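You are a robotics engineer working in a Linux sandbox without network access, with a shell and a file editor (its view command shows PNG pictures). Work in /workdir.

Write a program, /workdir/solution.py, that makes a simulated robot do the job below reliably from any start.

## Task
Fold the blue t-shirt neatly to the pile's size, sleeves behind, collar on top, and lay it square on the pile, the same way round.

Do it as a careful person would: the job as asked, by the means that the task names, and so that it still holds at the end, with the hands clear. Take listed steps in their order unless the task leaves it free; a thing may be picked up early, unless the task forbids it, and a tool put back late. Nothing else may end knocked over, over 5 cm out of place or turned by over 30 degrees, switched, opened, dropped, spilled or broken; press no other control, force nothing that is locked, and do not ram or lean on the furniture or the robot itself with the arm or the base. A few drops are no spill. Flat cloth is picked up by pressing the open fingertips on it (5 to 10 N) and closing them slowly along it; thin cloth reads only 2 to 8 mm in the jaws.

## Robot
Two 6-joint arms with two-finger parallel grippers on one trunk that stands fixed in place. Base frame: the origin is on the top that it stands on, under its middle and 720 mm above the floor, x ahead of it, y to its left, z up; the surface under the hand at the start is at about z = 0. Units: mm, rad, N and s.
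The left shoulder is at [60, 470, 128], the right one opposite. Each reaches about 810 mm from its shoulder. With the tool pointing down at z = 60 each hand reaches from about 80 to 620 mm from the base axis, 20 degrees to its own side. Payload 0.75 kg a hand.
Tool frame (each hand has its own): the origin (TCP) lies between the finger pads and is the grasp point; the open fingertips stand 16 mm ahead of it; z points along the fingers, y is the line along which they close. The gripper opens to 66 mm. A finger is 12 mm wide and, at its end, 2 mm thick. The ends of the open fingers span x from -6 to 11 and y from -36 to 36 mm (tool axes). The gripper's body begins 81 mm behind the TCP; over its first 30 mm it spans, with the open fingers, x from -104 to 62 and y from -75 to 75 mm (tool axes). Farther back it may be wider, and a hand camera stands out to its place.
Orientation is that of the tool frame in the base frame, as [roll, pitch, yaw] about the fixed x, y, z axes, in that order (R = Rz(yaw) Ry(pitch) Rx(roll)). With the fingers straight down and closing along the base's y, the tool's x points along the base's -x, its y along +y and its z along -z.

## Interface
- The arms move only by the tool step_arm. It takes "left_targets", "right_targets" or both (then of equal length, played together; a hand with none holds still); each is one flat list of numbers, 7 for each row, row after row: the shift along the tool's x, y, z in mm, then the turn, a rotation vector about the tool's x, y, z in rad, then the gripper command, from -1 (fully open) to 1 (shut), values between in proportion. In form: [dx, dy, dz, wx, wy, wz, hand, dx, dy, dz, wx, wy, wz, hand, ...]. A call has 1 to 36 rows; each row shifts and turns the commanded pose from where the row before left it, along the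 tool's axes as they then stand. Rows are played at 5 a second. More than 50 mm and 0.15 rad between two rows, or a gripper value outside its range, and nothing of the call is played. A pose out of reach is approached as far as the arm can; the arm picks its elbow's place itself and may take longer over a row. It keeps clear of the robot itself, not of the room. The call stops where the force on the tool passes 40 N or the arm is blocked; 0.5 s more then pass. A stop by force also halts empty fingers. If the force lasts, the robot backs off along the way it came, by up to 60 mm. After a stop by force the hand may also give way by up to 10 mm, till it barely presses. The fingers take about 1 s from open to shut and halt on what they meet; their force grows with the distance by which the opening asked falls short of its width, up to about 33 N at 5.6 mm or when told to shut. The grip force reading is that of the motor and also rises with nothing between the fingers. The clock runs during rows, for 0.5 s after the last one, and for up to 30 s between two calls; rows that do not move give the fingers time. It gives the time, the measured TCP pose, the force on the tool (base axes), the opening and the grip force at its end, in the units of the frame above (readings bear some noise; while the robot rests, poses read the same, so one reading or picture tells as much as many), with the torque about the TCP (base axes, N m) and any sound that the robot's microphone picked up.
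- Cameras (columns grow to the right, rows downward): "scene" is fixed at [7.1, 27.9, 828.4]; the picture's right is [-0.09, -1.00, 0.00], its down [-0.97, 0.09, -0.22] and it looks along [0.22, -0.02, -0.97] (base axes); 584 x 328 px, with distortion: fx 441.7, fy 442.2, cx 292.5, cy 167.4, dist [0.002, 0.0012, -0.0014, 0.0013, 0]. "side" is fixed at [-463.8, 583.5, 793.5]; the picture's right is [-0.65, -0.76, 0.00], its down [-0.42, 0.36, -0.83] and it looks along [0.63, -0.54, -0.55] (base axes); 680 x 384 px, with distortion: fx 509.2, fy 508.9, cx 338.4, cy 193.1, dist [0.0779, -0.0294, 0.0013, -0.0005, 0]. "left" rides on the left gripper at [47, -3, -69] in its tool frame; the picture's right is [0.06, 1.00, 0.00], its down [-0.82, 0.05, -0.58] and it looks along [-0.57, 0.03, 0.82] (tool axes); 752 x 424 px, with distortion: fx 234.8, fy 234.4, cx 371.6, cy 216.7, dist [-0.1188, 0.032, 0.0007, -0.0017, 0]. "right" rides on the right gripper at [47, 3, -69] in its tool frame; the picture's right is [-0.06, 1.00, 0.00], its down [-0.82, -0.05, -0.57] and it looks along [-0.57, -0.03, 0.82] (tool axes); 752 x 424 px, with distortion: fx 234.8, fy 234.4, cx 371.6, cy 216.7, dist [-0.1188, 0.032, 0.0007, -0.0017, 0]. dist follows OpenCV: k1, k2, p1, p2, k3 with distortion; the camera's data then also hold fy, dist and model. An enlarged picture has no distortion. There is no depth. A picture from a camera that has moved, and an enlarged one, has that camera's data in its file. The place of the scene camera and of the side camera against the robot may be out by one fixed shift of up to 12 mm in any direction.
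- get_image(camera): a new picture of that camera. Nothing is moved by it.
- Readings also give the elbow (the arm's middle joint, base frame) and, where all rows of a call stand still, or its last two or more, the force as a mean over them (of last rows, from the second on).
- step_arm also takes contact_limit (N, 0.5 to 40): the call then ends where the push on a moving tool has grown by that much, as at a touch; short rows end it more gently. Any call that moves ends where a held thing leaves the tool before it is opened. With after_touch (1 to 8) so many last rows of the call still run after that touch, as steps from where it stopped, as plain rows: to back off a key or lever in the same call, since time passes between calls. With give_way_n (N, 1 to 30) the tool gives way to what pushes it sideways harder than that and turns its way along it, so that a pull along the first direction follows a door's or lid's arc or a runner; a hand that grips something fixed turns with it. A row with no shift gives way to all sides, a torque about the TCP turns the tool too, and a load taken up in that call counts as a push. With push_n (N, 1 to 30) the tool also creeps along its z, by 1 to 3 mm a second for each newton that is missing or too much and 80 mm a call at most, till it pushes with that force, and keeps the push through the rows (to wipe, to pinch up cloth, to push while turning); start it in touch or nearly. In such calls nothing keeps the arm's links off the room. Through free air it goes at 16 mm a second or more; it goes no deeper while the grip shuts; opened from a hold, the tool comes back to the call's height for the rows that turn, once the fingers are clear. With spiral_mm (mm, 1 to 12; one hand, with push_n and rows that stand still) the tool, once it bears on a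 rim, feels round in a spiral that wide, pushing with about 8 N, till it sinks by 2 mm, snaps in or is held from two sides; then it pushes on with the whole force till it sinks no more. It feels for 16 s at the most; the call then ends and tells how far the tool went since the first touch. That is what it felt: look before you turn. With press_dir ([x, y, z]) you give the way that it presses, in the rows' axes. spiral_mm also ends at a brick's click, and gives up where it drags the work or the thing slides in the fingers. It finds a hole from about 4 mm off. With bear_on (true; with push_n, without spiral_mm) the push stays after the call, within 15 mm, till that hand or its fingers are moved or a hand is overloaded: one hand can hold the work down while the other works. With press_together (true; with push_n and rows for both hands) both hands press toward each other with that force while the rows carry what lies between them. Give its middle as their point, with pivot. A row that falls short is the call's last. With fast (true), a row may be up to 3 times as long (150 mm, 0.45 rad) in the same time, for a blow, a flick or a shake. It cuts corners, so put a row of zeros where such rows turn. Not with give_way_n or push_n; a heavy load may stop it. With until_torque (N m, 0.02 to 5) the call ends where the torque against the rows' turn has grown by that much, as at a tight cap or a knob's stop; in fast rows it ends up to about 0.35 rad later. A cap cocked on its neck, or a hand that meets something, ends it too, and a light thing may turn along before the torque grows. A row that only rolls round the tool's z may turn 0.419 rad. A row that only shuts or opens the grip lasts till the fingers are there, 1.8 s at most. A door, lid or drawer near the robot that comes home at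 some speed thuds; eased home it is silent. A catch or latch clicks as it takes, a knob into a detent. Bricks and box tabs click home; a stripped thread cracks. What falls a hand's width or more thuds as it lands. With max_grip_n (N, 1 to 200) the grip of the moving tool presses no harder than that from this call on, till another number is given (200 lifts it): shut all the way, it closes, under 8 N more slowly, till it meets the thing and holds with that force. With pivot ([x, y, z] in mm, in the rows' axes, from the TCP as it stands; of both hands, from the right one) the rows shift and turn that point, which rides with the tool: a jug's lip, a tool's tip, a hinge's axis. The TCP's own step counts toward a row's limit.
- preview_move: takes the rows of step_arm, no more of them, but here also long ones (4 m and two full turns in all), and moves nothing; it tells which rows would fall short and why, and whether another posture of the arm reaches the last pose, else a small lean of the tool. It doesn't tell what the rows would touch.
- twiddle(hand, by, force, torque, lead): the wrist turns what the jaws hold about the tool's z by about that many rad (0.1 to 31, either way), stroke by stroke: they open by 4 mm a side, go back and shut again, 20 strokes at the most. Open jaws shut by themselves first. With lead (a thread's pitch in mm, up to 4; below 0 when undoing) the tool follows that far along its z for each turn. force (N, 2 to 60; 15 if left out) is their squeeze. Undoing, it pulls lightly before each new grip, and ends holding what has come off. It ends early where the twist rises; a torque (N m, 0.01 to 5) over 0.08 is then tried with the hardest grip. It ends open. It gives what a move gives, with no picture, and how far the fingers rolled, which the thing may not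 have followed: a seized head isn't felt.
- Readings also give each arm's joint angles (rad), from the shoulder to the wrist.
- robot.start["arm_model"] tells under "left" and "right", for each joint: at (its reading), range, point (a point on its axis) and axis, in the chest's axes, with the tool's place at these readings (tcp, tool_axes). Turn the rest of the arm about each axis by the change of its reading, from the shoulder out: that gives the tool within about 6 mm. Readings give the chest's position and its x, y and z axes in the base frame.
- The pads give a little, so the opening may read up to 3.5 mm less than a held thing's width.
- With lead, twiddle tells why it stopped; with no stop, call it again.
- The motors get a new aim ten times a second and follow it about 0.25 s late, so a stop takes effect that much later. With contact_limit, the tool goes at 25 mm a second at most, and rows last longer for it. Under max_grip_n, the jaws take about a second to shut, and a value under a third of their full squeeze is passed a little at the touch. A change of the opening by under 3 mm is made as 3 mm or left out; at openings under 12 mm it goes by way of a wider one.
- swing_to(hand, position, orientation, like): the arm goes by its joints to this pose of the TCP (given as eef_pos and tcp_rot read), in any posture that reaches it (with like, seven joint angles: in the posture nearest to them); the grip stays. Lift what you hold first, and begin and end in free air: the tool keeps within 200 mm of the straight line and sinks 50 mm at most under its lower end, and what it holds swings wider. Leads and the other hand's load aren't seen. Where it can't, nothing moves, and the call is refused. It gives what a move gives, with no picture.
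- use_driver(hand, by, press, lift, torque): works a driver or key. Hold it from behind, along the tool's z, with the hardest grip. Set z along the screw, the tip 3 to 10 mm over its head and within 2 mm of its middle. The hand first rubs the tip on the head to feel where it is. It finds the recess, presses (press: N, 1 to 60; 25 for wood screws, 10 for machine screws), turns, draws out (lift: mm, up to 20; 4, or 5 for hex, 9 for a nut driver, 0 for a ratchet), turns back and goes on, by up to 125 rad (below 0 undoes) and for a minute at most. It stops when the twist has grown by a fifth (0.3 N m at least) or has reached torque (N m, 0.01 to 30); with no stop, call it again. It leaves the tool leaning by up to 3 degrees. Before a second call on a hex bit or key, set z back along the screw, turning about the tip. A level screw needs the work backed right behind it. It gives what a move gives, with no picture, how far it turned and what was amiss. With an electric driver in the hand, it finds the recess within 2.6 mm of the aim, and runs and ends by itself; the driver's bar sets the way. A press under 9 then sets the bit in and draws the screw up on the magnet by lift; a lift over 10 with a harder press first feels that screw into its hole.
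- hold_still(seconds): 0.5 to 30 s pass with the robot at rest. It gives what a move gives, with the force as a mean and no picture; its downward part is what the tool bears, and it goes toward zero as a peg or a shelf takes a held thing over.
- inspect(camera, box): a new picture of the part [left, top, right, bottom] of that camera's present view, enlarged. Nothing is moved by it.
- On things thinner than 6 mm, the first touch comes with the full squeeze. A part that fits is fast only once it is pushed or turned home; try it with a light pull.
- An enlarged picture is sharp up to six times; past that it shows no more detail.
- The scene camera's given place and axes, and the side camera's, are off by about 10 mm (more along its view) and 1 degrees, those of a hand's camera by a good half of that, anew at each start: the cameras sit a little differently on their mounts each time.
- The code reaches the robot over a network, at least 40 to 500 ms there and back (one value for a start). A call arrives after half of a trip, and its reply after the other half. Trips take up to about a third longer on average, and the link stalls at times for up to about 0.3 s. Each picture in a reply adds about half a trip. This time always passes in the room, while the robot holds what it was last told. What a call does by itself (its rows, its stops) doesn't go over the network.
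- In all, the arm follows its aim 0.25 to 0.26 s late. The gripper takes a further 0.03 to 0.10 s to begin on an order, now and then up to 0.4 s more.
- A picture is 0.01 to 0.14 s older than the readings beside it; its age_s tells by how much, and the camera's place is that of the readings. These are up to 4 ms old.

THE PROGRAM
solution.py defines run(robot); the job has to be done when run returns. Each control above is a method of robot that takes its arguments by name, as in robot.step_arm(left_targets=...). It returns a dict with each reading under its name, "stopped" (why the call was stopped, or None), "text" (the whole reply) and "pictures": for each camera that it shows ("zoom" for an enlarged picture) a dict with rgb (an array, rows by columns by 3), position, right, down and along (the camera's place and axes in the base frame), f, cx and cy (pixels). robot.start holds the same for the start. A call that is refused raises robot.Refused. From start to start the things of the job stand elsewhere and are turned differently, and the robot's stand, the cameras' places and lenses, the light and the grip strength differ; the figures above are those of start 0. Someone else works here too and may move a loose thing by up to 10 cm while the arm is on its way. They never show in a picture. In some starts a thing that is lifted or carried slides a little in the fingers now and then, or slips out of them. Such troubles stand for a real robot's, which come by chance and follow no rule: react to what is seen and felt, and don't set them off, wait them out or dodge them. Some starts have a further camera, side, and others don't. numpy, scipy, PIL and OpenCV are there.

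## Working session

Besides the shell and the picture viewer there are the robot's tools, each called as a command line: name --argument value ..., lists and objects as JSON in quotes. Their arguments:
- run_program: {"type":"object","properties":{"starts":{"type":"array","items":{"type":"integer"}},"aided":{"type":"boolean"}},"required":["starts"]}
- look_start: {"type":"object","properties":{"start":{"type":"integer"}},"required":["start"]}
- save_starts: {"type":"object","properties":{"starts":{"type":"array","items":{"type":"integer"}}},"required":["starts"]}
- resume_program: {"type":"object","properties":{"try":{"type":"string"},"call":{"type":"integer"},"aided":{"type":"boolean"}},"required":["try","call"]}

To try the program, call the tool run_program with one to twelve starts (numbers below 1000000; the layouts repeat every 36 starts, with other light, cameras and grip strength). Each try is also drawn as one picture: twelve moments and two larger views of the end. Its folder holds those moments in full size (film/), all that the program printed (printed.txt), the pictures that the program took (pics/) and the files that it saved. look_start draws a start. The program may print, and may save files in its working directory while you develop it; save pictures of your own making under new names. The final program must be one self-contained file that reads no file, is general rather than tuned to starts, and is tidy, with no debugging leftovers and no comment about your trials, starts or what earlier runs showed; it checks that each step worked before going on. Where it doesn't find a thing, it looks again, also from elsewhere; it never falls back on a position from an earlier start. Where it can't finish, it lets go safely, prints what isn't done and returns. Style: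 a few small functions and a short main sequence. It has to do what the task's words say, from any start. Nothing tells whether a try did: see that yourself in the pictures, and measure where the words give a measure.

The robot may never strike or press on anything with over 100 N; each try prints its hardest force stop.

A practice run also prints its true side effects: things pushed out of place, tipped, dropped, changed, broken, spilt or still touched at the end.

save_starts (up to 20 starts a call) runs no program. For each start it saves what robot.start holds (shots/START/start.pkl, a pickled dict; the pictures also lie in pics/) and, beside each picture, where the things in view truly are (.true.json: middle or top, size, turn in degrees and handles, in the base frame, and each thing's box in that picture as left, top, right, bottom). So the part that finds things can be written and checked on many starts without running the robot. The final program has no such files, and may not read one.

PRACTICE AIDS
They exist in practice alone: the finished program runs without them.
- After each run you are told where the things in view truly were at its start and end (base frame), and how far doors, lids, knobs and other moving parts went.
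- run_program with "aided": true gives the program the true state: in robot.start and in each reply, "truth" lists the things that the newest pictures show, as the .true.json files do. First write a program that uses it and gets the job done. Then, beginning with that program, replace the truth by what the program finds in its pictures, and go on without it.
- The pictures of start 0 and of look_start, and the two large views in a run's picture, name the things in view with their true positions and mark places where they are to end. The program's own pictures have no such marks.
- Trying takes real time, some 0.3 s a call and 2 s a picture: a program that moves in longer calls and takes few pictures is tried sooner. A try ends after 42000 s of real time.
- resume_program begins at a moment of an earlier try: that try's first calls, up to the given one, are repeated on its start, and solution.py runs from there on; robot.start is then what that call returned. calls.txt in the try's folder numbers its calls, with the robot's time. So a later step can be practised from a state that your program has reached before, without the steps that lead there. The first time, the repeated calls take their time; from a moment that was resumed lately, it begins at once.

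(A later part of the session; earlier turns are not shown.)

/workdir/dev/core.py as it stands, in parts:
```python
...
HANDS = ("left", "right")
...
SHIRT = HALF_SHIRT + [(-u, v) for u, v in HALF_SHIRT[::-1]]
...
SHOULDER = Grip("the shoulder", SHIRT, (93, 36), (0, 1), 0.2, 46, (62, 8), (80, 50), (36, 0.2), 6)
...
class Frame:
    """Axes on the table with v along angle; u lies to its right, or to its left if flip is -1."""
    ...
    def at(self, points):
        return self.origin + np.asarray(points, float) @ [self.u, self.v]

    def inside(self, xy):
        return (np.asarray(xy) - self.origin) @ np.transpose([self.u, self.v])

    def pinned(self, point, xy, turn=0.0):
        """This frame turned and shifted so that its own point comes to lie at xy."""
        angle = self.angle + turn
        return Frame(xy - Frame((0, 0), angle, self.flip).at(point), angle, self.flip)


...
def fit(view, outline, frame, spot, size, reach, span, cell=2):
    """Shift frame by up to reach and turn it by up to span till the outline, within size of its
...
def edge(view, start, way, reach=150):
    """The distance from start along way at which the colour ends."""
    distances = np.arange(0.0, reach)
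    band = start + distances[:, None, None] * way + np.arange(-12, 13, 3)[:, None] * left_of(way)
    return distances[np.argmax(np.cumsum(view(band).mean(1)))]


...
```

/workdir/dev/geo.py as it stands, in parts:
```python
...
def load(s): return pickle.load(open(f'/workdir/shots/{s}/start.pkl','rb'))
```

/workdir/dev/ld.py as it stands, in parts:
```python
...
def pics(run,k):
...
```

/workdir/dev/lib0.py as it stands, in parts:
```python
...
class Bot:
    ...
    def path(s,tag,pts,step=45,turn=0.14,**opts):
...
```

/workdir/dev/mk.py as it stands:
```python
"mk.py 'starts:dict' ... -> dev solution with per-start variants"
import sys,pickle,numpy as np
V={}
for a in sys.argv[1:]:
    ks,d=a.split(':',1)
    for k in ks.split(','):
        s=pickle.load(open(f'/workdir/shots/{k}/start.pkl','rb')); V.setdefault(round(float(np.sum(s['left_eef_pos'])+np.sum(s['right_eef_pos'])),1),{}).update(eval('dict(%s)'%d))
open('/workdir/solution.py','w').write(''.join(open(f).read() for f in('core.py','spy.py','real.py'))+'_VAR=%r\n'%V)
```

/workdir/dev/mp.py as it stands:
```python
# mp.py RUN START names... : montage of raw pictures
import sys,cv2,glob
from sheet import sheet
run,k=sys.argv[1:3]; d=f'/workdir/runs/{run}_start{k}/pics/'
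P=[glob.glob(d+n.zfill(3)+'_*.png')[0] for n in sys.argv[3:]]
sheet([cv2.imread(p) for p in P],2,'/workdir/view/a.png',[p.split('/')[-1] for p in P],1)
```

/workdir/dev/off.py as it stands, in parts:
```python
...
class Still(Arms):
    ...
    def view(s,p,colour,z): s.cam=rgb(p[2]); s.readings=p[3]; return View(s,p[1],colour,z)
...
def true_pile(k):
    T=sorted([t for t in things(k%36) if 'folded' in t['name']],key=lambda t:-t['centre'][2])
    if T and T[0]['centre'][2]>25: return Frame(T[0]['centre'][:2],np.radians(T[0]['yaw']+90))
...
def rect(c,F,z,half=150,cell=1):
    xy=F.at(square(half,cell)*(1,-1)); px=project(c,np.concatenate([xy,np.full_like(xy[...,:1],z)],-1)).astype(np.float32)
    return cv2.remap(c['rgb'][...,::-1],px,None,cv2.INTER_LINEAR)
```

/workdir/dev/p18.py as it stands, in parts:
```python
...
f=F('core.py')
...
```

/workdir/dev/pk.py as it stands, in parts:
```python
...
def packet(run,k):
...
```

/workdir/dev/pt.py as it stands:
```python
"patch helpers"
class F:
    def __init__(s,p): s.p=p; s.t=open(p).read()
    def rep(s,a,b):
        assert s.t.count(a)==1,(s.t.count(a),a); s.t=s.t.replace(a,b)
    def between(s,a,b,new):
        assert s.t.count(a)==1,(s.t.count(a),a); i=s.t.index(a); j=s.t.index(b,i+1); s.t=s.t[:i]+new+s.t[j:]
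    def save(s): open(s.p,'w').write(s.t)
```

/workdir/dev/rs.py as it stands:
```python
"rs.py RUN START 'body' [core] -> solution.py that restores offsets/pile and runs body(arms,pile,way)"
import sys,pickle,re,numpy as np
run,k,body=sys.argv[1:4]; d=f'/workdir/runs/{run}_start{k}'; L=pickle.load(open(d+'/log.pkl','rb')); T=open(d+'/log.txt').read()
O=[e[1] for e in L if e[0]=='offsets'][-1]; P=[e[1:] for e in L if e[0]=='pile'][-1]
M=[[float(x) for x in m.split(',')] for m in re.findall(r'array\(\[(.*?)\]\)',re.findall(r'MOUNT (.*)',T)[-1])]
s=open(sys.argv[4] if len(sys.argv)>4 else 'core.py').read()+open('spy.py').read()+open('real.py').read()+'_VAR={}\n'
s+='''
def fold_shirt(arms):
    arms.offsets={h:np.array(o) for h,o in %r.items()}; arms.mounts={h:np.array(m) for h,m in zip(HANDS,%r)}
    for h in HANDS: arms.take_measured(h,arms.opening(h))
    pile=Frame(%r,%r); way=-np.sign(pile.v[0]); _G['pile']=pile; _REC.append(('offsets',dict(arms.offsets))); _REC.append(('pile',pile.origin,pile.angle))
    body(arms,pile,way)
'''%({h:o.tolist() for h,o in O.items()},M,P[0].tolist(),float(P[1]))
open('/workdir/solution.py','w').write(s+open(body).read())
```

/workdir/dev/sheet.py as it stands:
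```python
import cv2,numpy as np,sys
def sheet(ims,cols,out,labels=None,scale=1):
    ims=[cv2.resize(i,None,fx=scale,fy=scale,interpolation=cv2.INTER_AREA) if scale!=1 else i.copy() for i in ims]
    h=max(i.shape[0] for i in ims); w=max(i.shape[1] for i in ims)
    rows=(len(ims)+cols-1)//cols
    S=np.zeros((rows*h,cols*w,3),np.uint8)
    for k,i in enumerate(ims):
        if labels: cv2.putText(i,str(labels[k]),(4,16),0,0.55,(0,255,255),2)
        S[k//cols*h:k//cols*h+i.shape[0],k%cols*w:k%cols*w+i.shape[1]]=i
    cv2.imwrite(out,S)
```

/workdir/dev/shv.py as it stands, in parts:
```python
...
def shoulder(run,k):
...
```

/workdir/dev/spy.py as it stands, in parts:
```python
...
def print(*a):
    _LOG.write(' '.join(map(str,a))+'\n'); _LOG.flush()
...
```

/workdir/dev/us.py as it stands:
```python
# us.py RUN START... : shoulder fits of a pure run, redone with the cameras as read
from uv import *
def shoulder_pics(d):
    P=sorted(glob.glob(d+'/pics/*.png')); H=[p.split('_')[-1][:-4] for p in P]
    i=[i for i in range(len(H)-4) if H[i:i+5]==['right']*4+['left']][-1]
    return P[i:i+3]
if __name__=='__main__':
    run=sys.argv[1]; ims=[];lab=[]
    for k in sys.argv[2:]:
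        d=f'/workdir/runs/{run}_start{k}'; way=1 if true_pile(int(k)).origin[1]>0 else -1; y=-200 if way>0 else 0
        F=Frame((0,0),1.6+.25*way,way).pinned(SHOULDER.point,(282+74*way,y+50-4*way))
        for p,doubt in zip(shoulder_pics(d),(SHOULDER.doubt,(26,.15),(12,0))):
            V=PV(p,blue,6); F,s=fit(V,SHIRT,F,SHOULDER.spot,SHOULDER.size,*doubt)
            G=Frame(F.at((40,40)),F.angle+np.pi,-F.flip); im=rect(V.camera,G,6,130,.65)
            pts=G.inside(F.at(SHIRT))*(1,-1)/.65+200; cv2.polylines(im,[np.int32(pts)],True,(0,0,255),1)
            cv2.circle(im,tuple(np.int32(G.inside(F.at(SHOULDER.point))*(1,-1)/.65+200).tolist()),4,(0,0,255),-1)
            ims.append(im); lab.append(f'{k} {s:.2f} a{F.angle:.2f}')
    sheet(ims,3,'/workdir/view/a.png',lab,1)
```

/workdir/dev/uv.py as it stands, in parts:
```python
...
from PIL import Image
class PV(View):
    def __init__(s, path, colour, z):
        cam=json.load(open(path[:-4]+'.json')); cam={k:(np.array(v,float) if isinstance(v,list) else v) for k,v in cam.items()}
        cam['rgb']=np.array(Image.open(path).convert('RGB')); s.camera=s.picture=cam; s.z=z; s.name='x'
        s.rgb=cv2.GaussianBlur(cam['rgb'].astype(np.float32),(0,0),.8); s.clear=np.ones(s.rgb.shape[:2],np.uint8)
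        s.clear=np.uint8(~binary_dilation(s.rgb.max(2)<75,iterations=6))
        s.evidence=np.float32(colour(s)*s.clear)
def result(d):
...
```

View /workdir/view/a.png

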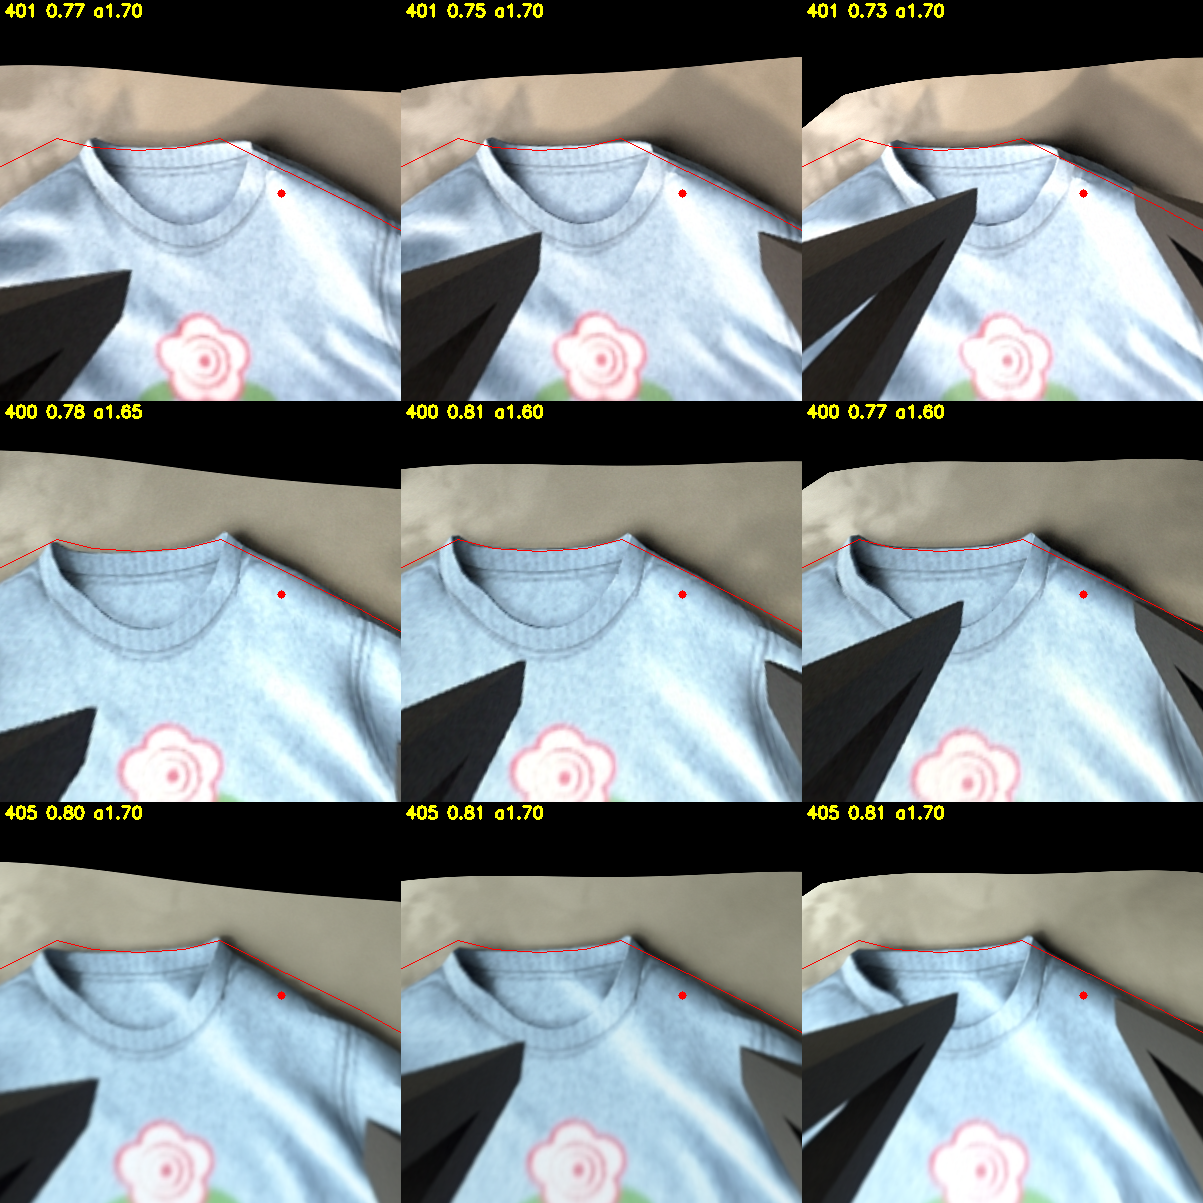

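```bash
cd /workdir/dev; nproc; cat > sw.py <<'EOF'
# cache shoulder views (evidence + camera) of dev runs
from shv import *
from multiprocessing import Pool
def one(d):
    run,k=d.split('/')[-1].split('_start')
    try:
        V,F,n=shoulder(run,k)
        return (run,k),([(v.evidence.astype(np.int8),{a:b for a,b in v.camera.items() if a!='rgb'}) for v in V],[(f.origin,f.angle,f.flip) for f in F],n)
    except Exception as e: return (run,k),None
if __name__=='__main__':
    D=[d for r in '034 035 036 039 040 041 042 045'.split() for d in glob.glob(f'/workdir/runs/{r}_*')]
    R=dict(Pool(4).map(one,D)); R={k:v for k,v in R.items() if v}; print(len(R)); pickle.dump(R,open('/tmp/sw.pkl','wb'))
EOF
time python3 sw.py
```

```text
2
96
real	0m16.531s
user	0m31.027s
sys	0m1.455s
```

```bash
cd /workdir/dev; cat > sw2.py <<'EOF'
from us import *
R=pickle.load(open('/tmp/sw.pkl','rb'))
class CV(View):
    def __init__(s,e,c,z=6): s.evidence=np.float32(e); s.camera=c; s.z=z
def chain(V,F,spot,size,outline=SHIRT,d0=(36,.2)):
    out=[]
    for v,doubt in zip(V,(d0,(26,.15),(12,0))):
        F,s=fit(v,outline,F,spot,size,*doubt); out.append((F,s))
    return out
W=[((62,8),(80,50)),((35,8),(110,50)),((20,8),(125,50)),((10,8),(110,45)),((0,8),(90,40))]
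if __name__=='__main__':
  T={1:[],-1:[]}
  for (run,k),(V,F,n) in sorted(R.items()):
    V=[CV(*v) for v in V]; F=[Frame(*f) for f in F]; way=F[0].flip
    if way>0 and run!='045': continue
    row=[]
    for spot,size in W:
        G,s=chain(V,F[0],spot,size,d0=(26,.15))[-1]; row.append([*G.inside(n[:2]),np.degrees(G.angle-F[-1].angle),100*s])
    T[way].append(row); print(run,k.rjust(3),'AB'[int(way>0)],' | '.join('%4.0f %3.0f %3.0f %2.0f'%tuple(r) for r in row))
  for way in T: print(way,'mean',np.mean(T[way],0).ravel(),'\n  sd',np.std(T[way],0).ravel())
EOF
time python3 sw2.py
```

```text
034 111 A   -4   7   0 94 |    3   1   6 84 |   -1   1   6 78 |   -1   1   6 79 |   -3   2   9 85
034 123 A   19   1   0 93 |   26   0   3 92 |   22  -1   3 88 |   22  -1   3 88 |   26   1   6 91
034 127 A   -9   9   0 94 |    1   5   6 91 |   -3   4   6 89 |   -5   3   6 91 |   -5   4   6 92
034 129 A    3   7   0 90 |    7   5   3 87 |    5   4   3 79 |    5   4   3 79 |    5   5   3 83
034 132 A    2   8   0 94 |    2   8   0 93 |    2   8   0 86 |    2   8   0 87 |   -0   8   0 89
034 178 A   -3   5   0 94 |    1   1   3 92 |   -1   2   3 88 |   -3   2   3 87 |   -1   0   6 90
034 216 A    6   6   3 92 |    6   6   3 90 |    4   6   3 83 |    2   6   3 84 |    2   6   3 87
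035 147 A   -2   9   0 89 |    4   3   6 83 |   -0   3   6 79 |   -2   3   9 80 |   -4   3   9 85
035 159 A    2   9   0 89 |    2   9   0 88 |    0   9   0 83 |    0   9   0 84 |   -2   9   0 85
035 168 A   -0   9   0 92 |   -0   9   0 91 |   -0   9   0 84 |   -2   9   0 85 |   -2   9   0 87
035 214 A   -7   3  -3 94 |   -5   3  -3 91 |   -4   1   0 87 |   -4   1   0 89 |   -4   1   0 92
035 252 A   -1   5   0 94 |    8   1   6 86 |    2  -1   9 81 |    0  -0   9 83 |   -0  -1   9 87
036 222 A    9   6   0 89 |   15   4   3 88 |   13   5   3 83 |   13   5   3 84 |   11   6   3 88
036 223 A    5  13   0 87 |    9  12   3 81 |    1  11   0 74 |    7  13   3 74 |    2  14   3 78
036 224 A    4   9   0 91 |    8   7   3 87 |    2   6   3 81 |   -0   7   3 83 |   -1   7   6 89
036 230 A   -0  12  -3 93 |   16   7   6 86 |    6   5   6 83 |    6   6   9 84 |    3   6   9 89
036 238 A    9  13   3 87 |    9   9   6 83 |    5   8   6 79 |    7   9   9 81 |    5  10   9 88
036 251 A    9  10   0 94 |    9  10   0 92 |    5   8   0 88 |    5  10   0 88 |    5  10   0 91
039 255 A   -5   4   0 93 |    7   1   6 88 |   -1  -0   6 85 |   -3  -1   6 85 |   -3   0   9 90
039 258 A   10   8   0 91 |   14   5   3 90 |   12   6   3 85 |   12   6   6 85 |   12   7   6 88
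039 259 A    4  13   0 93 |    8  11   3 88 |    6  12   3 82 |    6  12   3 83 |    4  13   3 85
039 266 A    2   8   0 94 |   10   5   6 85 |    4   4   6 78 |    2   5   6 80 |   -0   6   6 82
039 268 A   -4  10   0 93 |   -4  10   0 94 |   -6  10   0 89 |   -6  10   0 89 |   -6  10   0 91
039 275 A    0   5   0 94 |   10   6   3 93 |    8   5   3 91 |    6   5   3 93 |    6   6   3 93
040 294 A   25  11   0 94 |   29   8   3 88 |   23   7   3 84 |   25  10   6 86 |   23   9   6 89
040 309 A    6   4   0 96 |   10   2   3 93 |   12   3   3 88 |    8   2   3 89 |    8   2   3 92
041 330 A   10   5   0 94 |   10   6   0 93 |   10   6   0 90 |   10   6   0 90 |   10   8   0 91
041 331 A    5  12   0 93 |   12   9   6 87 |    4   6   6 82 |    4   7   9 85 |    2   8   9 88
041 346 A    2  14  -3 92 |    9   9   3 90 |    5   8   3 87 |    7   9   6 87 |    7  10   6 93
042 361 A    2  13   0 87 |    2  13   0 86 |    0  13   0 85 |   -2  13   0 86 |   -2  13   0 87
042 372 A   -1  14   0 87 |    1  12   3 83 |   -1  12   3 78 |   -1  11   3 77 |   -5  11   6 78
042 377 A    2   7   0 85 |    4   7   0 83 |    2   7   0 82 |    4   6   3 81 |    4   7   3 81
045 317 B    7   6  -3 92 |    7   5  -3 87 |    9   5  -6 81 |    5   4  -6 80 |    1   5  -9 81
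045 335 B   16   0   0 88 |   16   0   0 83 |    4  -2   0 77 |    4  -2   0 78 |   -3  -2  -3 78
045 364 B    6   7   0 89 |   12   5  -3 88 |    8   4  -3 86 |    6   5  -3 86 |    4   5  -6 84
045 365 B   18   3   0 91 |   14   1   0 87 |   12   1   0 82 |   10   1   0 82 |    2   2  -3 83
045 369 B    6   6   0 90 |   21   2  -9 79 |   12   3  -6 72 |    8   2  -9 73 |    2   3 -11 75
045 370 B    4   6  -3 89 |    4   7  -3 88 |    2   7  -3 85 |    0   7  -3 86 |    0   7  -6 87
045 378 B   11   1   0 84 |   11   2   0 84 |    5   1   0 81 |    5   3   0 83 |    5   2   0 84
045 380 B   10   4  -3 86 |   10   4  -3 85 |    6   3  -3 82 |    6   3  -3 82 |    0   4  -3 80
045 386 B    1   8   0 88 |   -1   6   0 86 |    1   5  -3 86 |    1   5  -3 89 |   -1   6  -3 90
045 387 B    6   4   3 84 |   10   3   0 83 |    6   4   0 81 |    4   2   0 82 |    4   3   0 84
045 390 B    8   5   0 90 |    4   3   0 89 |    2   3   0 85 |    2   3   0 86 |   -0   3   0 87
045 393 B   11   4   0 86 |   11   4   0 84 |    9   4   0 85 |    7   4   0 86 |    5   6   3 84
1 mean [ 8.6  4.5 -0.5 88.2  9.8  3.5 -1.7 85.2  6.3  3.1 -1.9 82.   4.8  3.  -2.1 82.7  1.5  3.6 -3.3 83.1] 
  sd [4.6 2.1 1.6 2.6 5.5 1.9 2.5 2.7 3.5 2.1 2.1 3.9 2.7 2.2 2.6 4.2 2.4 2.2 3.8 3.9]
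-1 mean [ 3.2  8.4 -0.1 91.7  7.7  6.4  2.8 88.4  4.3  5.8  2.9 83.7  3.8  6.2  3.7 84.6  3.1  6.6  4.2 87.6] 
  sd [6.9 3.4 1.1 2.8 7.2 3.5 2.3 3.6 6.6 3.8 2.4 4.2 7.  3.9 2.9 4.1 7.3 3.9 3.1 3.9]
real	0m5.209s
user	0m4.978s
sys	0m0.432s
```

```bash
cd /workdir/dev; cat > sw3.py <<'EOF'
from sw2 import *
import pk
from multiprocessing import Pool
def collar_mid(V,F):
    "u of the collar's middle in the last picture, by the symmetric fit"
    G=Frame(F.at((0,116)),F.angle+np.pi,-F.flip)
    out=[(0,8),(30,6),(53,0),(62,10),(85,14),(95,30),(95,200)]; out=out+[(-u,v) for u,v in out[::-1]]
    G,s=fit(V,out,G,(0,8),(75,30),45,.1,1); return F.inside(G.at((0,8)))[0],s
def one(key):
    run,k=key; V,F,n=R[key]; V=[CV(*v) for v in V]; F=[Frame(*f) for f in F]; way=F[0].flip
    U=93 if run>='041' else None
    if U is None: return
    G,s=chain(V,F[0],(0,8),(90,40),d0=(26,.15))[-1]; u=G.inside(F[-1].at((U,36)))[0]
    r=pk.packet(run,k)
    if not r: return
    E,ends,P=r; Q=pics(run,k); t=[x for x in Q[-1][4] if 'blue' in x['name']]
    t=t or [x for x in Q[-2][4] if 'blue' in x['name']]
    neck=P.inside(np.array(t[-1]['neck'][:2]))[0]; mid=(E[3:,1]-E[3:,0]).mean()/2
    return run,k,'AB'[int(way>0)],u,F[-1].inside(n[:2])[0],neck,mid,neck-mid,E.max(0).sum()
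if __name__=='__main__':
    for r in sorted(filter(None,Pool(2).map(one,sorted(R))),key=lambda r:(r[2],r[0]=='045',r[3])): print(*r[:3],'pinch u %5.1f trueerr %4.0f neck %4.0f mid %4.0f neck-mid %4.0f width %3.0f'%r[3:])
EOF
time python3 sw3.py
```

```text
042 372 A pinch u  85.8 trueerr   -1 neck    4 mid    2 neck-mid    2 width 193
041 331 A pinch u  85.8 trueerr    5 neck  -11 mid    1 neck-mid  -12 width 190
042 361 A pinch u  89.0 trueerr    2 neck   -9 mid   -7 neck-mid   -1 width 184
041 346 A pinch u  91.4 trueerr    6 neck   -3 mid    2 neck-mid   -5 width 196
042 377 A pinch u  91.5 trueerr    4 neck    6 mid    8 neck-mid   -1 width 182
041 330 A pinch u  93.0 trueerr   10 neck  -18 mid   -5 neck-mid  -13 width 194
042 365 B pinch u  28.9 trueerr   44 neck  -45 mid   -6 neck-mid  -39 width 206
042 369 B pinch u  73.3 trueerr  -13 neck   45 mid    9 neck-mid   36 width 197
042 387 B pinch u  79.6 trueerr   15 neck   -2 mid   12 neck-mid  -14 width 201
042 378 B pinch u  81.0 trueerr   16 neck  -14 mid  -12 neck-mid   -2 width 203
041 335 B pinch u  81.1 trueerr   14 neck   11 mid   12 neck-mid   -1 width 206
041 342 B pinch u  81.3 trueerr    7 neck  -15 mid    3 neck-mid  -18 width 207
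041 354 B pinch u  81.4 trueerr   10 neck   17 mid   12 neck-mid    4 width 211
042 370 B pinch u  81.6 trueerr   19 neck    1 mid    6 neck-mid   -5 width 192
042 380 B pinch u  85.7 trueerr    2 neck   11 mid   -2 neck-mid   13 width 196
042 390 B pinch u  85.8 trueerr    2 neck   15 mid   12 neck-mid    4 width 189
042 386 B pinch u  85.8 trueerr    5 neck    8 mid    3 neck-mid    5 width 195
041 344 B pinch u  86.2 trueerr    8 neck    8 mid   -4 neck-mid   12 width 207
042 393 B pinch u  86.7 trueerr   10 neck    9 mid   -6 neck-mid   16 width 199
041 353 B pinch u  87.9 trueerr    1 neck   17 mid    5 neck-mid   12 width 200
041 352 B pinch u  89.8 trueerr   -2 neck   -3 mid   -5 neck-mid    3 width 199
041 351 B pinch u  91.9 trueerr   -0 neck   24 mid   10 neck-mid   14 width 207
041 356 B pinch u  93.7 trueerr    3 neck   16 mid    7 neck-mid   10 width 192
041 329 B pinch u  96.6 trueerr  -25 neck   17 mid  -14 neck-mid   31 width 217
045 335 B pinch u  75.5 trueerr   12 neck  -10 mid    4 neck-mid  -14 width 193
045 369 B pinch u  79.9 trueerr    8 neck    5 mid    5 neck-mid    0 width 190
045 378 B pinch u  80.9 trueerr   17 neck  -41 mid  -10 neck-mid  -31 width 214
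045 390 B pinch u  84.8 trueerr    8 neck   10 mid    6 neck-mid    4 width 200
045 365 B pinch u  85.5 trueerr    8 neck  -23 mid  -12 neck-mid  -10 width 222
045 317 B pinch u  85.9 trueerr    3 neck   15 mid    4 neck-mid   11 width 216
045 393 B pinch u  86.3 trueerr   13 neck    8 mid   -6 neck-mid   15 width 191
045 387 B pinch u  86.9 trueerr   10 neck  -11 mid    1 neck-mid  -12 width 197
045 380 B pinch u  87.4 trueerr    4 neck    5 mid    8 neck-mid   -2 width 199
045 386 B pinch u  89.6 trueerr    1 neck    9 mid    6 neck-mid    3 width 190
045 370 B pinch u  90.0 trueerr    0 neck   11 mid    6 neck-mid    5 width 182
045 364 B pinch u  92.1 trueerr    2 neck   16 mid    3 neck-mid   13 width 194
real	0m9.280s
user	0m12.783s
sys	0m1.243s
```

```bash
cd /workdir/dev; cat > sw4.py <<'EOF'
from sw2 import *
OLD=((62,8),(80,50)); SYM=((0,8),(90,40)); MID=((10,8),(110,45))
VAR={'old':[(OLD,(26,.15)),(OLD,(26,.15)),(OLD,(12,0))],
     'lastsym':[(OLD,(26,.15)),(OLD,(26,.15)),(SYM,(26,0))],
     'lastmid':[(OLD,(26,.15)),(OLD,(26,.15)),(MID,(26,0))],
     'mid':[(MID,(26,.15)),(MID,(26,.15)),(MID,(12,0))],
     'sym':[(SYM,(26,.15)),(SYM,(26,.15)),(SYM,(12,0))]}
def go(V,F,var):
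    for v,(w,d) in zip(V,VAR[var]): F,s=fit(v,SHIRT,F,*w,*d)
    return F,s
T={}
for (run,k),(V,F,n) in sorted(R.items()):
    V=[CV(*v) for v in V]; F=[Frame(*f) for f in F]; way=F[0].flip
    old=way>0 and run!='045'
    for var in VAR:
        G,s=go(V,F[0],var); U=93 if var=='old' else 89
        inset=edge(V[1],G.at((U,36)),-G.v,60)
        T.setdefault(('Bold' if old else 'AB'[int(way>0)],var),[]).append([U-G.inside(n[:2])[0],inset,np.degrees(G.angle-F[-1].angle),s*100])
for key in sorted(T): X=np.array(T[key]); print(key,len(X),'mean',X.mean(0),'sd',X.std(0),'min',X.min(0),'max',X.max(0))
for k in range(400,412):
    d=f'/workdir/runs/046_start{k}'; way=1 if true_pile(int(k)).origin[1]>0 else -1; y=-200 if way>0 else 0
    F=Frame((0,0),1.6+.25*way,way).pinned(SHOULDER.point,(282+74*way,y+50-4*way)); V=[PV(p,blue,6) for p in shoulder_pics(d)]
    F=fit(V[0],SHIRT,F,*OLD,36,.2)[0]; S=go(V,F,'sym')[0]; out=[]
    for var in VAR:
        G,s=go(V,F,var); U=93 if var=='old' else 89; out.append('%s u %3.0f in %2.0f s %.2f'%(var,S.inside(G.at((U,36)))[0],edge(V[1],G.at((U,36)),-G.v,60),s))
    print(k,'AB'[way>0],' | '.join(out))
EOF
time python3 sw4.py
```

```text
('A', 'lastmid') 32 mean [91.4 18.8 -0.1 81.2] sd [8.5 1.3 1.1 5.3] min [71.6 16.  -2.9 72.8] max [106.   22.    2.9  91.1]
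('A', 'lastsym') 32 mean [90.3 18.2 -0.1 80.4] sd [8.2 1.4 1.1 6.9] min [69.6 16.  -2.9 68.1] max [104.   22.    2.9  91.2]
('A', 'mid') 32 mean [85.2 15.6  3.7 84.6] sd [7.  3.1 2.9 4.1] min [64.   8.   0.  74.4] max [95.1 19.   8.6 92.6]
('A', 'old') 32 mean [89.8 17.4 -0.1 91.7] sd [6.9 0.9 1.1 2.8] min [67.6 16.  -2.9 85. ] max [102.   20.    2.9  95.6]
('A', 'sym') 32 mean [85.9 13.8  4.2 87.6] sd [7.3 3.8 3.1 3.9] min [63.2  7.   0.  77.5] max [95.1 19.   8.6 93.3]
('B', 'lastmid') 12 mean [85.7 18.6 -0.5 81.7] sd [3.  1.  1.6 4.9] min [79.5 16.  -2.9 67.9] max [91.8 20.   2.9 86.5]
('B', 'lastsym') 12 mean [87.2 17.4 -0.5 80.9] sd [2.5 1.1 1.6 5.8] min [81.5 16.  -2.9 64. ] max [91.8 20.   2.9 86.7]
('B', 'mid') 12 mean [84.2 16.9 -2.1 82.7] sd [2.7 2.2 2.6 4.2] min [79.5 11.  -8.6 72.8] max [88.8 19.   0.  88.6]
('B', 'old') 12 mean [84.4 17.8 -0.5 88.2] sd [4.6 1.  1.6 2.6] min [75.5 16.  -2.9 83.6] max [91.8 19.   2.9 92.4]
('B', 'sym') 12 mean [87.5 12.5 -3.3 83.1] sd [2.4 5.4 3.8 3.9] min [ 84.2   0.  -11.5  75.3] max [92.4 20.   2.9 89.8]
('Bold', 'lastmid') 52 mean [92.5 17.8  0.2 73.1] sd [12.1  2.   1.7  8.6] min [59.4 11.  -2.9 45.7] max [132.1  21.    5.7  88.7]
('Bold', 'lastsym') 52 mean [94.2 16.2  0.2 72.3] sd [10.5  2.9  1.7  9.9] min [77.4  7.  -2.9 40.4] max [130.1  21.    5.7  90.5]
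('Bold', 'mid') 52 mean [91.7 16.6 -1.  75.3] sd [11.7  3.   4.8  8.9] min [ 74.4   8.  -11.5  39. ] max [133.   22.    8.6  88.7]
('Bold', 'old') 52 mean [88.7 16.8  0.2 87.2] sd [9.5 1.3 1.7 6.4] min [55.4 14.  -2.9 61.5] max [120.1  20.    5.7  95.7]
('Bold', 'sym') 52 mean [90.7 13.1 -2.8 77.5] sd [10.8  4.1  5.1 10.4] min [ 78.1   5.  -11.5  37.2] max [128.6  23.   11.5  91.3]
400 B old u  91 in 20 s 0.77 | lastsym u  87 in 22 s 0.82 | lastmid u  87 in 22 s 0.79 | mid u  86 in 19 s 0.78 | sym u  89 in 20 s 0.81
401 B old u  68 in 21 s 0.73 | lastsym u  82 in 15 s 0.72 | lastmid u  94 in  9 s 0.69 | mid u  92 in  2 s 0.74 | sym u  89 in  7 s 0.76
402 A old u  94 in 13 s 0.84 | lastsym u  90 in 13 s 0.79 | lastmid u  90 in 15 s 0.79 | mid u  90 in 15 s 0.79 | sym u  89 in 19 s 0.81
403 A old u  91 in 13 s 0.82 | lastsym u  85 in 13 s 0.76 | lastmid u  85 in 13 s 0.77 | mid u  91 in 19 s 0.85 | sym u  89 in 20 s 0.86
404 A old u  87 in 19 s 0.87 | lastsym u  89 in 17 s 0.82 | lastmid u  89 in 17 s 0.82 | mid u  89 in 17 s 0.82 | sym u  89 in 17 s 0.82
405 B old u  83 in 13 s 0.82 | lastsym u  85 in 12 s 0.76 | lastmid u  89 in 10 s 0.76 | mid u  87 in  8 s 0.79 | sym u  89 in  7 s 0.81
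406 B old u  66 in 25 s 0.71 | lastsym u  78 in 20 s 0.66 | lastmid u  92 in 13 s 0.64 | mid u  91 in  0 s 0.74 | sym u  89 in  2 s 0.74
407 B old u  58 in 25 s 0.64 | lastsym u  85 in 13 s 0.61 | lastmid u  85 in 13 s 0.59 | mid u  86 in  0 s 0.66 | sym u  89 in  0 s 0.66
408 A old u  86 in 13 s 0.81 | lastsym u  86 in 13 s 0.77 | lastmid u  88 in 12 s 0.76 | mid u  85 in 10 s 0.75 | sym u  89 in  7 s 0.76
409 A old u  87 in 14 s 0.90 | lastsym u  89 in 13 s 0.81 | lastmid u  89 in 13 s 0.80 | mid u  89 in 13 s 0.80 | sym u  89 in 13 s 0.81
410 A old u  88 in 16 s 0.84 | lastsym u  90 in 15 s 0.65 | lastmid u  92 in 14 s 0.66 | mid u  89 in  7 s 0.74 | sym u  89 in  8 s 0.75
411 A old u  84 in 15 s 0.91 | lastsym u  84 in 15 s 0.70 | lastmid u  86 in 16 s 0.72 | mid u  85 in 11 s 0.78 | sym u  89 in  4 s 0.80
real	0m11.370s
user	0m11.313s
sys	0m0.248s
```

```bash
cd /workdir/dev; python3 - <<'EOF'
from pt import F
f=F('uv.py')
f.rep("""        s.clear=np.uint8(~binary_dilation(s.rgb.max(2)<75,iterations=6))
""","""        s.clear=fingers(os.path.dirname(path),path.split('_')[-1])
""")
f.rep("class PV(View):","""import functools
@functools.lru_cache(None)
def fingers(d,end):
    g=sum(cv2.imread(p).mean(2).astype(np.float32) for p in glob.glob(d+'/*_'+end)); clear=np.ones(g.shape,np.uint8)
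    finger=np.array([(-16,-16),(10,-12),(330,30),(450,30),(450,330),(60,330),(-18,25)])
    for side,tip in zip((-1,1),(np.array((290.,180)),np.array((460.,180)))):
        wedge=np.ones((61,61),np.float32); cv2.fillPoly(wedge,[np.array([(0,0),(60,21),(60,70),(14,70),(-3,22)])*(side,1)+(30,20)],0)
        at=cv2.minMaxLoc(cv2.matchTemplate(cv2.getRectSubPix(g,(181,181),(tip[0],tip[1]+10)),wedge,cv2.TM_CCOEFF_NORMED))[3]
        cv2.fillPoly(clear,[np.int32(tip+at-60+finger*(side,1))],0)
    return clear
class PV(View):""")
f.save()
EOF
python3 sw4.py | tail -12
cat > sw5.py <<'EOF'
from us import *
OLD=((62,8),(80,50)); SYM=((0,8),(90,40))
ims=[];lab=[]
for k in range(400,412):
    d=f'/workdir/runs/046_start{k}'; way=1 if true_pile(int(k)).origin[1]>0 else -1; y=-200 if way>0 else 0
    F=Frame((0,0),1.6+.25*way,way).pinned(SHOULDER.point,(282+74*way,y+50-4*way)); V=[PV(p,blue,6) for p in shoulder_pics(d)]
    F=fit(V[0],SHIRT,F,*OLD,36,.2)[0]; F=fit(V[1],SHIRT,F,*OLD,26,.15)[0]
    A=fit(V[2],SHIRT,F,*OLD,12,0)[0]; B,s=fit(V[2],SHIRT,F,*SYM,26,0)
    G=Frame(F.at((25,40)),F.angle+np.pi,-F.flip); im=rect(V[2].camera,G,6,130,.65)
    for H,c,U in((A,(0,0,255),93),(B,(0,200,0),89)):
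        pts=G.inside(H.at(SHIRT))*(1,-1)/.65+200; cv2.polylines(im,[np.int32(pts)],True,c,1)
        cv2.circle(im,tuple(np.int32(G.inside(H.at((U,36)))*(1,-1)/.65+200).tolist()),3,c,-1)
    ims.append(im[50:330]); lab.append(f'{k} {"AB"[way>0]} {s:.2f}')
sheet(ims,4,'/workdir/view/a.png',lab,1)
EOF
python3 sw5.py
```

```text
400 B old u  91 in 14 s 0.92 | lastsym u  85 in 19 s 0.89 | lastmid u  89 in 17 s 0.90 | mid u  89 in 17 s 0.91 | sym u  89 in 16 s 0.90
401 B old u  79 in 19 s 0.85 | lastsym u  89 in 15 s 0.80 | lastmid u  89 in 17 s 0.80 | mid u  89 in 17 s 0.80 | sym u  89 in 15 s 0.80
402 A old u  91 in 18 s 0.87 | lastsym u  91 in 20 s 0.83 | lastmid u  91 in 20 s 0.84 | mid u  89 in 17 s 0.87 | sym u  89 in 17 s 0.89
403 A old u  89 in 17 s 0.90 | lastsym u  89 in 17 s 0.90 | lastmid u  87 in 18 s 0.88 | mid u  87 in 18 s 0.88 | sym u  89 in 17 s 0.90
404 A old u  83 in 18 s 0.84 | lastsym u  85 in 19 s 0.82 | lastmid u  83 in 20 s 0.82 | mid u  83 in 20 s 0.82 | sym u  89 in 13 s 0.82
405 B old u  88 in 14 s 0.88 | lastsym u  86 in 15 s 0.77 | lastmid u  86 in 15 s 0.78 | mid u  87 in  9 s 0.84 | sym u  89 in  6 s 0.86
406 B old u  81 in 17 s 0.87 | lastsym u  89 in 16 s 0.80 | lastmid u  85 in 18 s 0.80 | mid u  85 in 18 s 0.80 | sym u  89 in 16 s 0.80
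407 B old u  77 in 18 s 0.84 | lastsym u  83 in 19 s 0.82 | lastmid u  83 in 19 s 0.82 | mid u  83 in 19 s 0.81 | sym u  89 in 11 s 0.81
408 A old u  90 in 17 s 0.89 | lastsym u  88 in 18 s 0.72 | lastmid u  86 in 19 s 0.74 | mid u  85 in 14 s 0.76 | sym u  89 in 13 s 0.78
409 A old u  87 in 14 s 0.89 | lastsym u  89 in 13 s 0.82 | lastmid u  89 in 13 s 0.82 | mid u  89 in 13 s 0.82 | sym u  89 in 13 s 0.82
410 A old u  82 in 16 s 0.88 | lastsym u  86 in 13 s 0.64 | lastmid u  84 in 16 s 0.67 | mid u  77 in 12 s 0.69 | sym u  89 in  3 s 0.72
411 A old u  82 in 15 s 0.90 | lastsym u  82 in 15 s 0.67 | lastmid u  80 in 16 s 0.70 | mid u  81 in 12 s 0.72 | sym u  89 in  2 s 0.74
```

View /workdir/view/a.png

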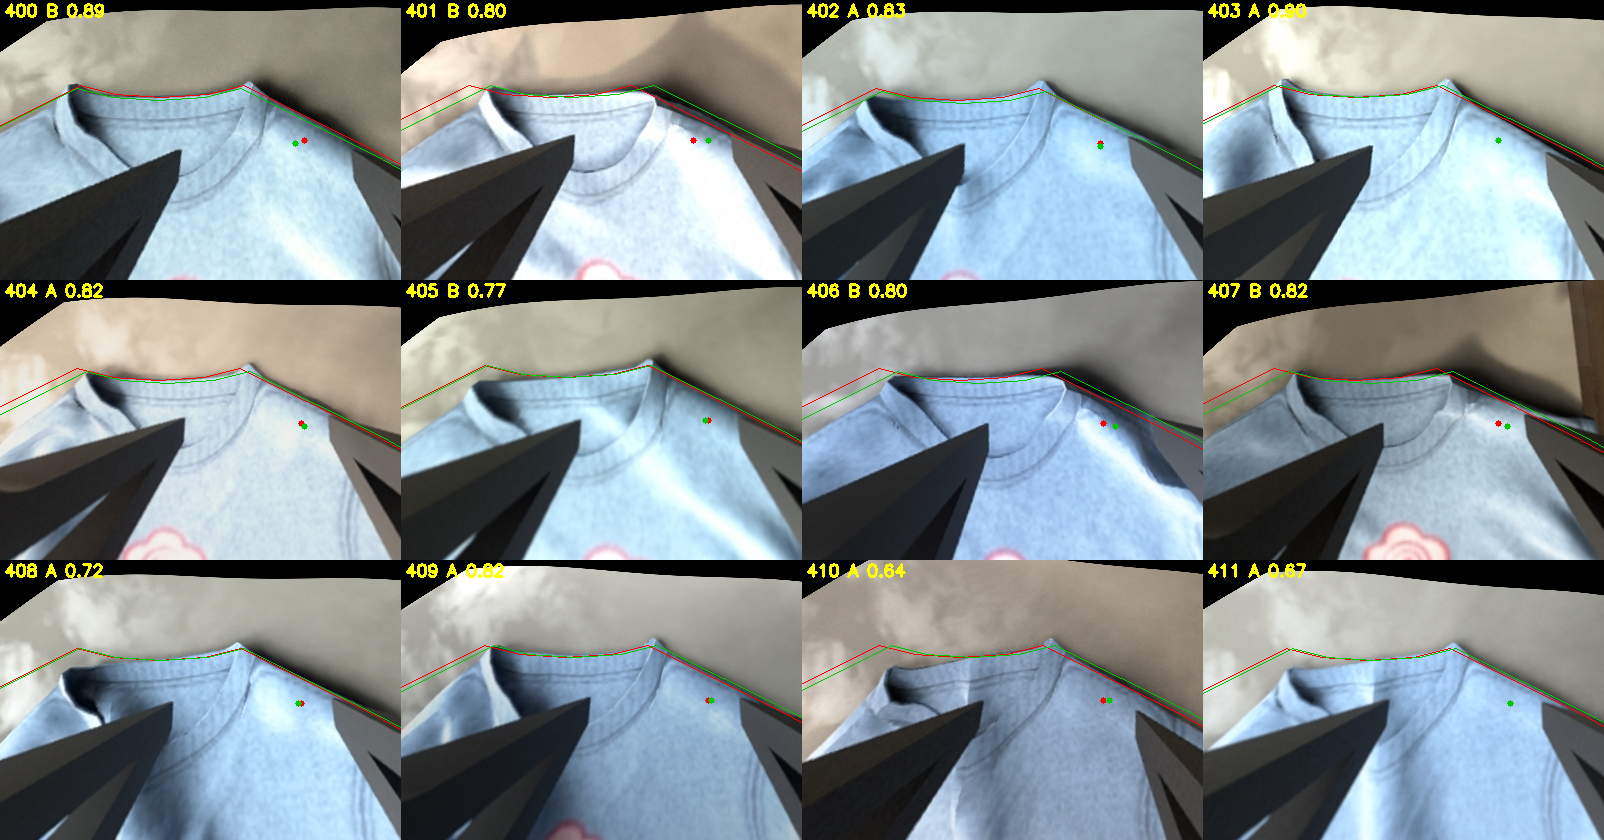

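```bash
cd /workdir/dev; grep -n "spot\|\.size\|Grip\|doubt" spy.py mk.py fake.py rs.py 2>/dev/null | head -20; cat > sw6.py <<'EOF'
from uv import *
import pk
from multiprocessing import Pool
def collar(V,F):
    G=Frame(F.at((0,116)),F.angle+np.pi,-1)
    out=[]
    for size in((70,30),(60,25),(80,30)):
        H,s=fit(V,SHIRT,G,(0,8),size,50,.15); out+=[F.inside(H.at((0,8)))[0],100*s]
    return out
def one(d):
    run,k=d.split('/')[-1].split('_start')
    if run=='046': A,V,F,_=result(d); return run,k,np.nan,*collar(V,F)
    P=pics(run,k); L=pickle.load(open(d+'/log.pkl','rb')); S=Still(); O=[e[1] for e in L if e[0]=='offsets']; S.offsets=O[-1]
    Q=[p for p in P if '_finish' in p[0] and p[1] in HANDS]
    if not Q: return
    for p in P[2:16]:
        if p[1]==Q[0][1]: S.view(p,lambda v:0,0)
    F=Frame(*[e[1:] for e in L if e[0]=='pile'][-1]); V=S.view(Q[0],blue,55)
    t=[x for x in Q[0][4] if 'blue' in x['name']]
    return run,k,F.inside(np.array(t[-1]['neck'][:2]))[0],*collar(V,F)
if __name__=='__main__':
    D=[d for r in '041 042 045 046'.split() for d in sorted(glob.glob(f'/workdir/runs/{r}_*'))]
    for r in filter(None,Pool(2).map(one,D)): print(*r[:2],'true %4.0f | %4.0f %3.0f | %4.0f %3.0f | %4.0f %3.0f'%r[2:])
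# last-step displacement of cuffs and hem fits
EOF
python3 sw6.py; python3 - <<'EOF'
from off import *
X=[]
for d in [d for r in '041 042 045'.split() for d in sorted(glob.glob(f'/workdir/runs/{r}_*'))]:
    L=pickle.load(open(d+'/log.pkl','rb')); F=[e for e in L if e[0]=='fit']
    jF=[i for i,e in enumerate(L) if e[0].startswith('fold_sides')][0]; F=[Frame(*e[1:4]) for e in L[:jF] if e[0]=='fit'][-12:]
    X.append([np.abs(F[i+1].inside(F[i+2].origin)).max() for i in(0,3,6,9)])
print(np.sort(X,0)[-6:])
EOF
```

```text
spy.py:61:def _fit(r,view,outline,frame,spot,*a):
spy.py:63:    print('    FIT %.2f moved'%r[1],frame.inside(r[0].at(spot))-spot,'turn %.0f'%np.degrees(r[0].angle-frame.angle)); _REC.append(('fit',r[0].origin,r[0].angle,r[0].flip,r[1])); _G['frame']=r[0]
spy.py:64:    if outline is PILE and _pile(): print('      vs truth',_pile().inside(r[0].at(spot))-spot,'%.0f'%np.degrees(wrap(r[0].angle-_pile().angle)))
041 329 true   18 |   10  81 |   12  88 |   12  76
041 330 true  -18 |  -17  86 |  -23  90 |  -17  86
041 331 true  -13 |  -14  89 |   -7  92 |  -14  87
041 335 true   10 |   12  88 |   12  91 |   12  84
041 342 true  -12 |  -10  88 |  -10  92 |  -12  85
041 344 true   10 |    6  93 |    6  94 |    6  92
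041 346 true   -8 |   -2  84 |   -2  87 |   -2  83
041 351 true   24 |   16  90 |   16  92 |   14  86
041 352 true   -4 |  -10  81 |  -12  89 |   -4  77
041 353 true   20 |   12  89 |   20  92 |   12  88
041 354 true   15 |   -3  64 |   -3  71 |   11  60
041 356 true   12 |   14  91 |   16  93 |   12  88
042 361 true  -12 |  -12  90 |  -10  91 |  -12  87
042 365 true  -42 |  -43  86 |  -37  86 |  -43  84
042 369 true   45 |   30  77 |   34  82 |   26  73
042 370 true   -0 |   -8  87 |   -6  90 |  -10  83
042 372 true   -2 |    6  91 |   -0  92 |    6  89
042 377 true    7 |    8  93 |    2  94 |    8  90
042 378 true   -7 |   -8  85 |  -12  87 |   -6  82
042 380 true   14 |   12  93 |   16  94 |   12  92
042 386 true    8 |    8  91 |   20  93 |    8  89
042 387 true    1 |    0  92 |    2  93 |    0  91
042 390 true   14 |  -10  76 |   -2  83 |  -12  73
042 393 true   14 |   10  89 |   14  91 |   10  89
045 317 true   18 |    8  92 |   10  92 |    8  91
045 335 true  -10 |   -6  86 |   -4  89 |   -6  84
045 364 true   18 |   14  93 |   10  94 |   14  91
045 365 true  -21 |  -20  91 |  -20  93 |  -20  89
045 369 true    8 |    4  94 |    4  95 |    4  92
045 370 true   11 |    3  85 |    5  89 |    1  82
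045 378 true  -33 |  -42  72 |  -45  75 |  -38  70
045 380 true    8 |    5  92 |   10  94 |    5  92
045 386 true    9 |   10  91 |   14  92 |   10  90
045 387 true   -9 |  -10  92 |   -6  94 |   -8  91
045 390 true    9 |    4  79 |    4  86 |    4  75
045 393 true   13 |   14  90 |   10  93 |    8  88
046 400 true  nan |   20  92 |   22  95 |   16  91
046 401 true  nan |  -50  81 |  -50  82 |  -48  78
046 402 true  nan |   -4  92 |    2  94 |   -2  91
046 403 true  nan |    6  94 |    6  95 |    6  92
046 404 true  nan |    6  89 |   14  92 |    6  86
046 405 true  nan |   22  91 |   22  93 |   18  89
046 406 true  nan |   -2  92 |   -2  93 |   -2  91
046 407 true  nan |   28  65 |   28  70 |   18  59
046 408 true  nan |    4  92 |    4  93 |    2  91
046 409 true  nan |   -9  85 |   -7  88 |   -5  81
046 410 true  nan |   -0  92 |   -2  94 |    1  91
046 411 true  nan |    8  76 |   20  79 |    6  74
[[2. 2. 2. 4.]
 [2. 2. 2. 4.]
 [2. 2. 2. 4.]
 [2. 2. 2. 4.]
 [2. 2. 2. 4.]
 [4. 2. 6. 6.]]
```

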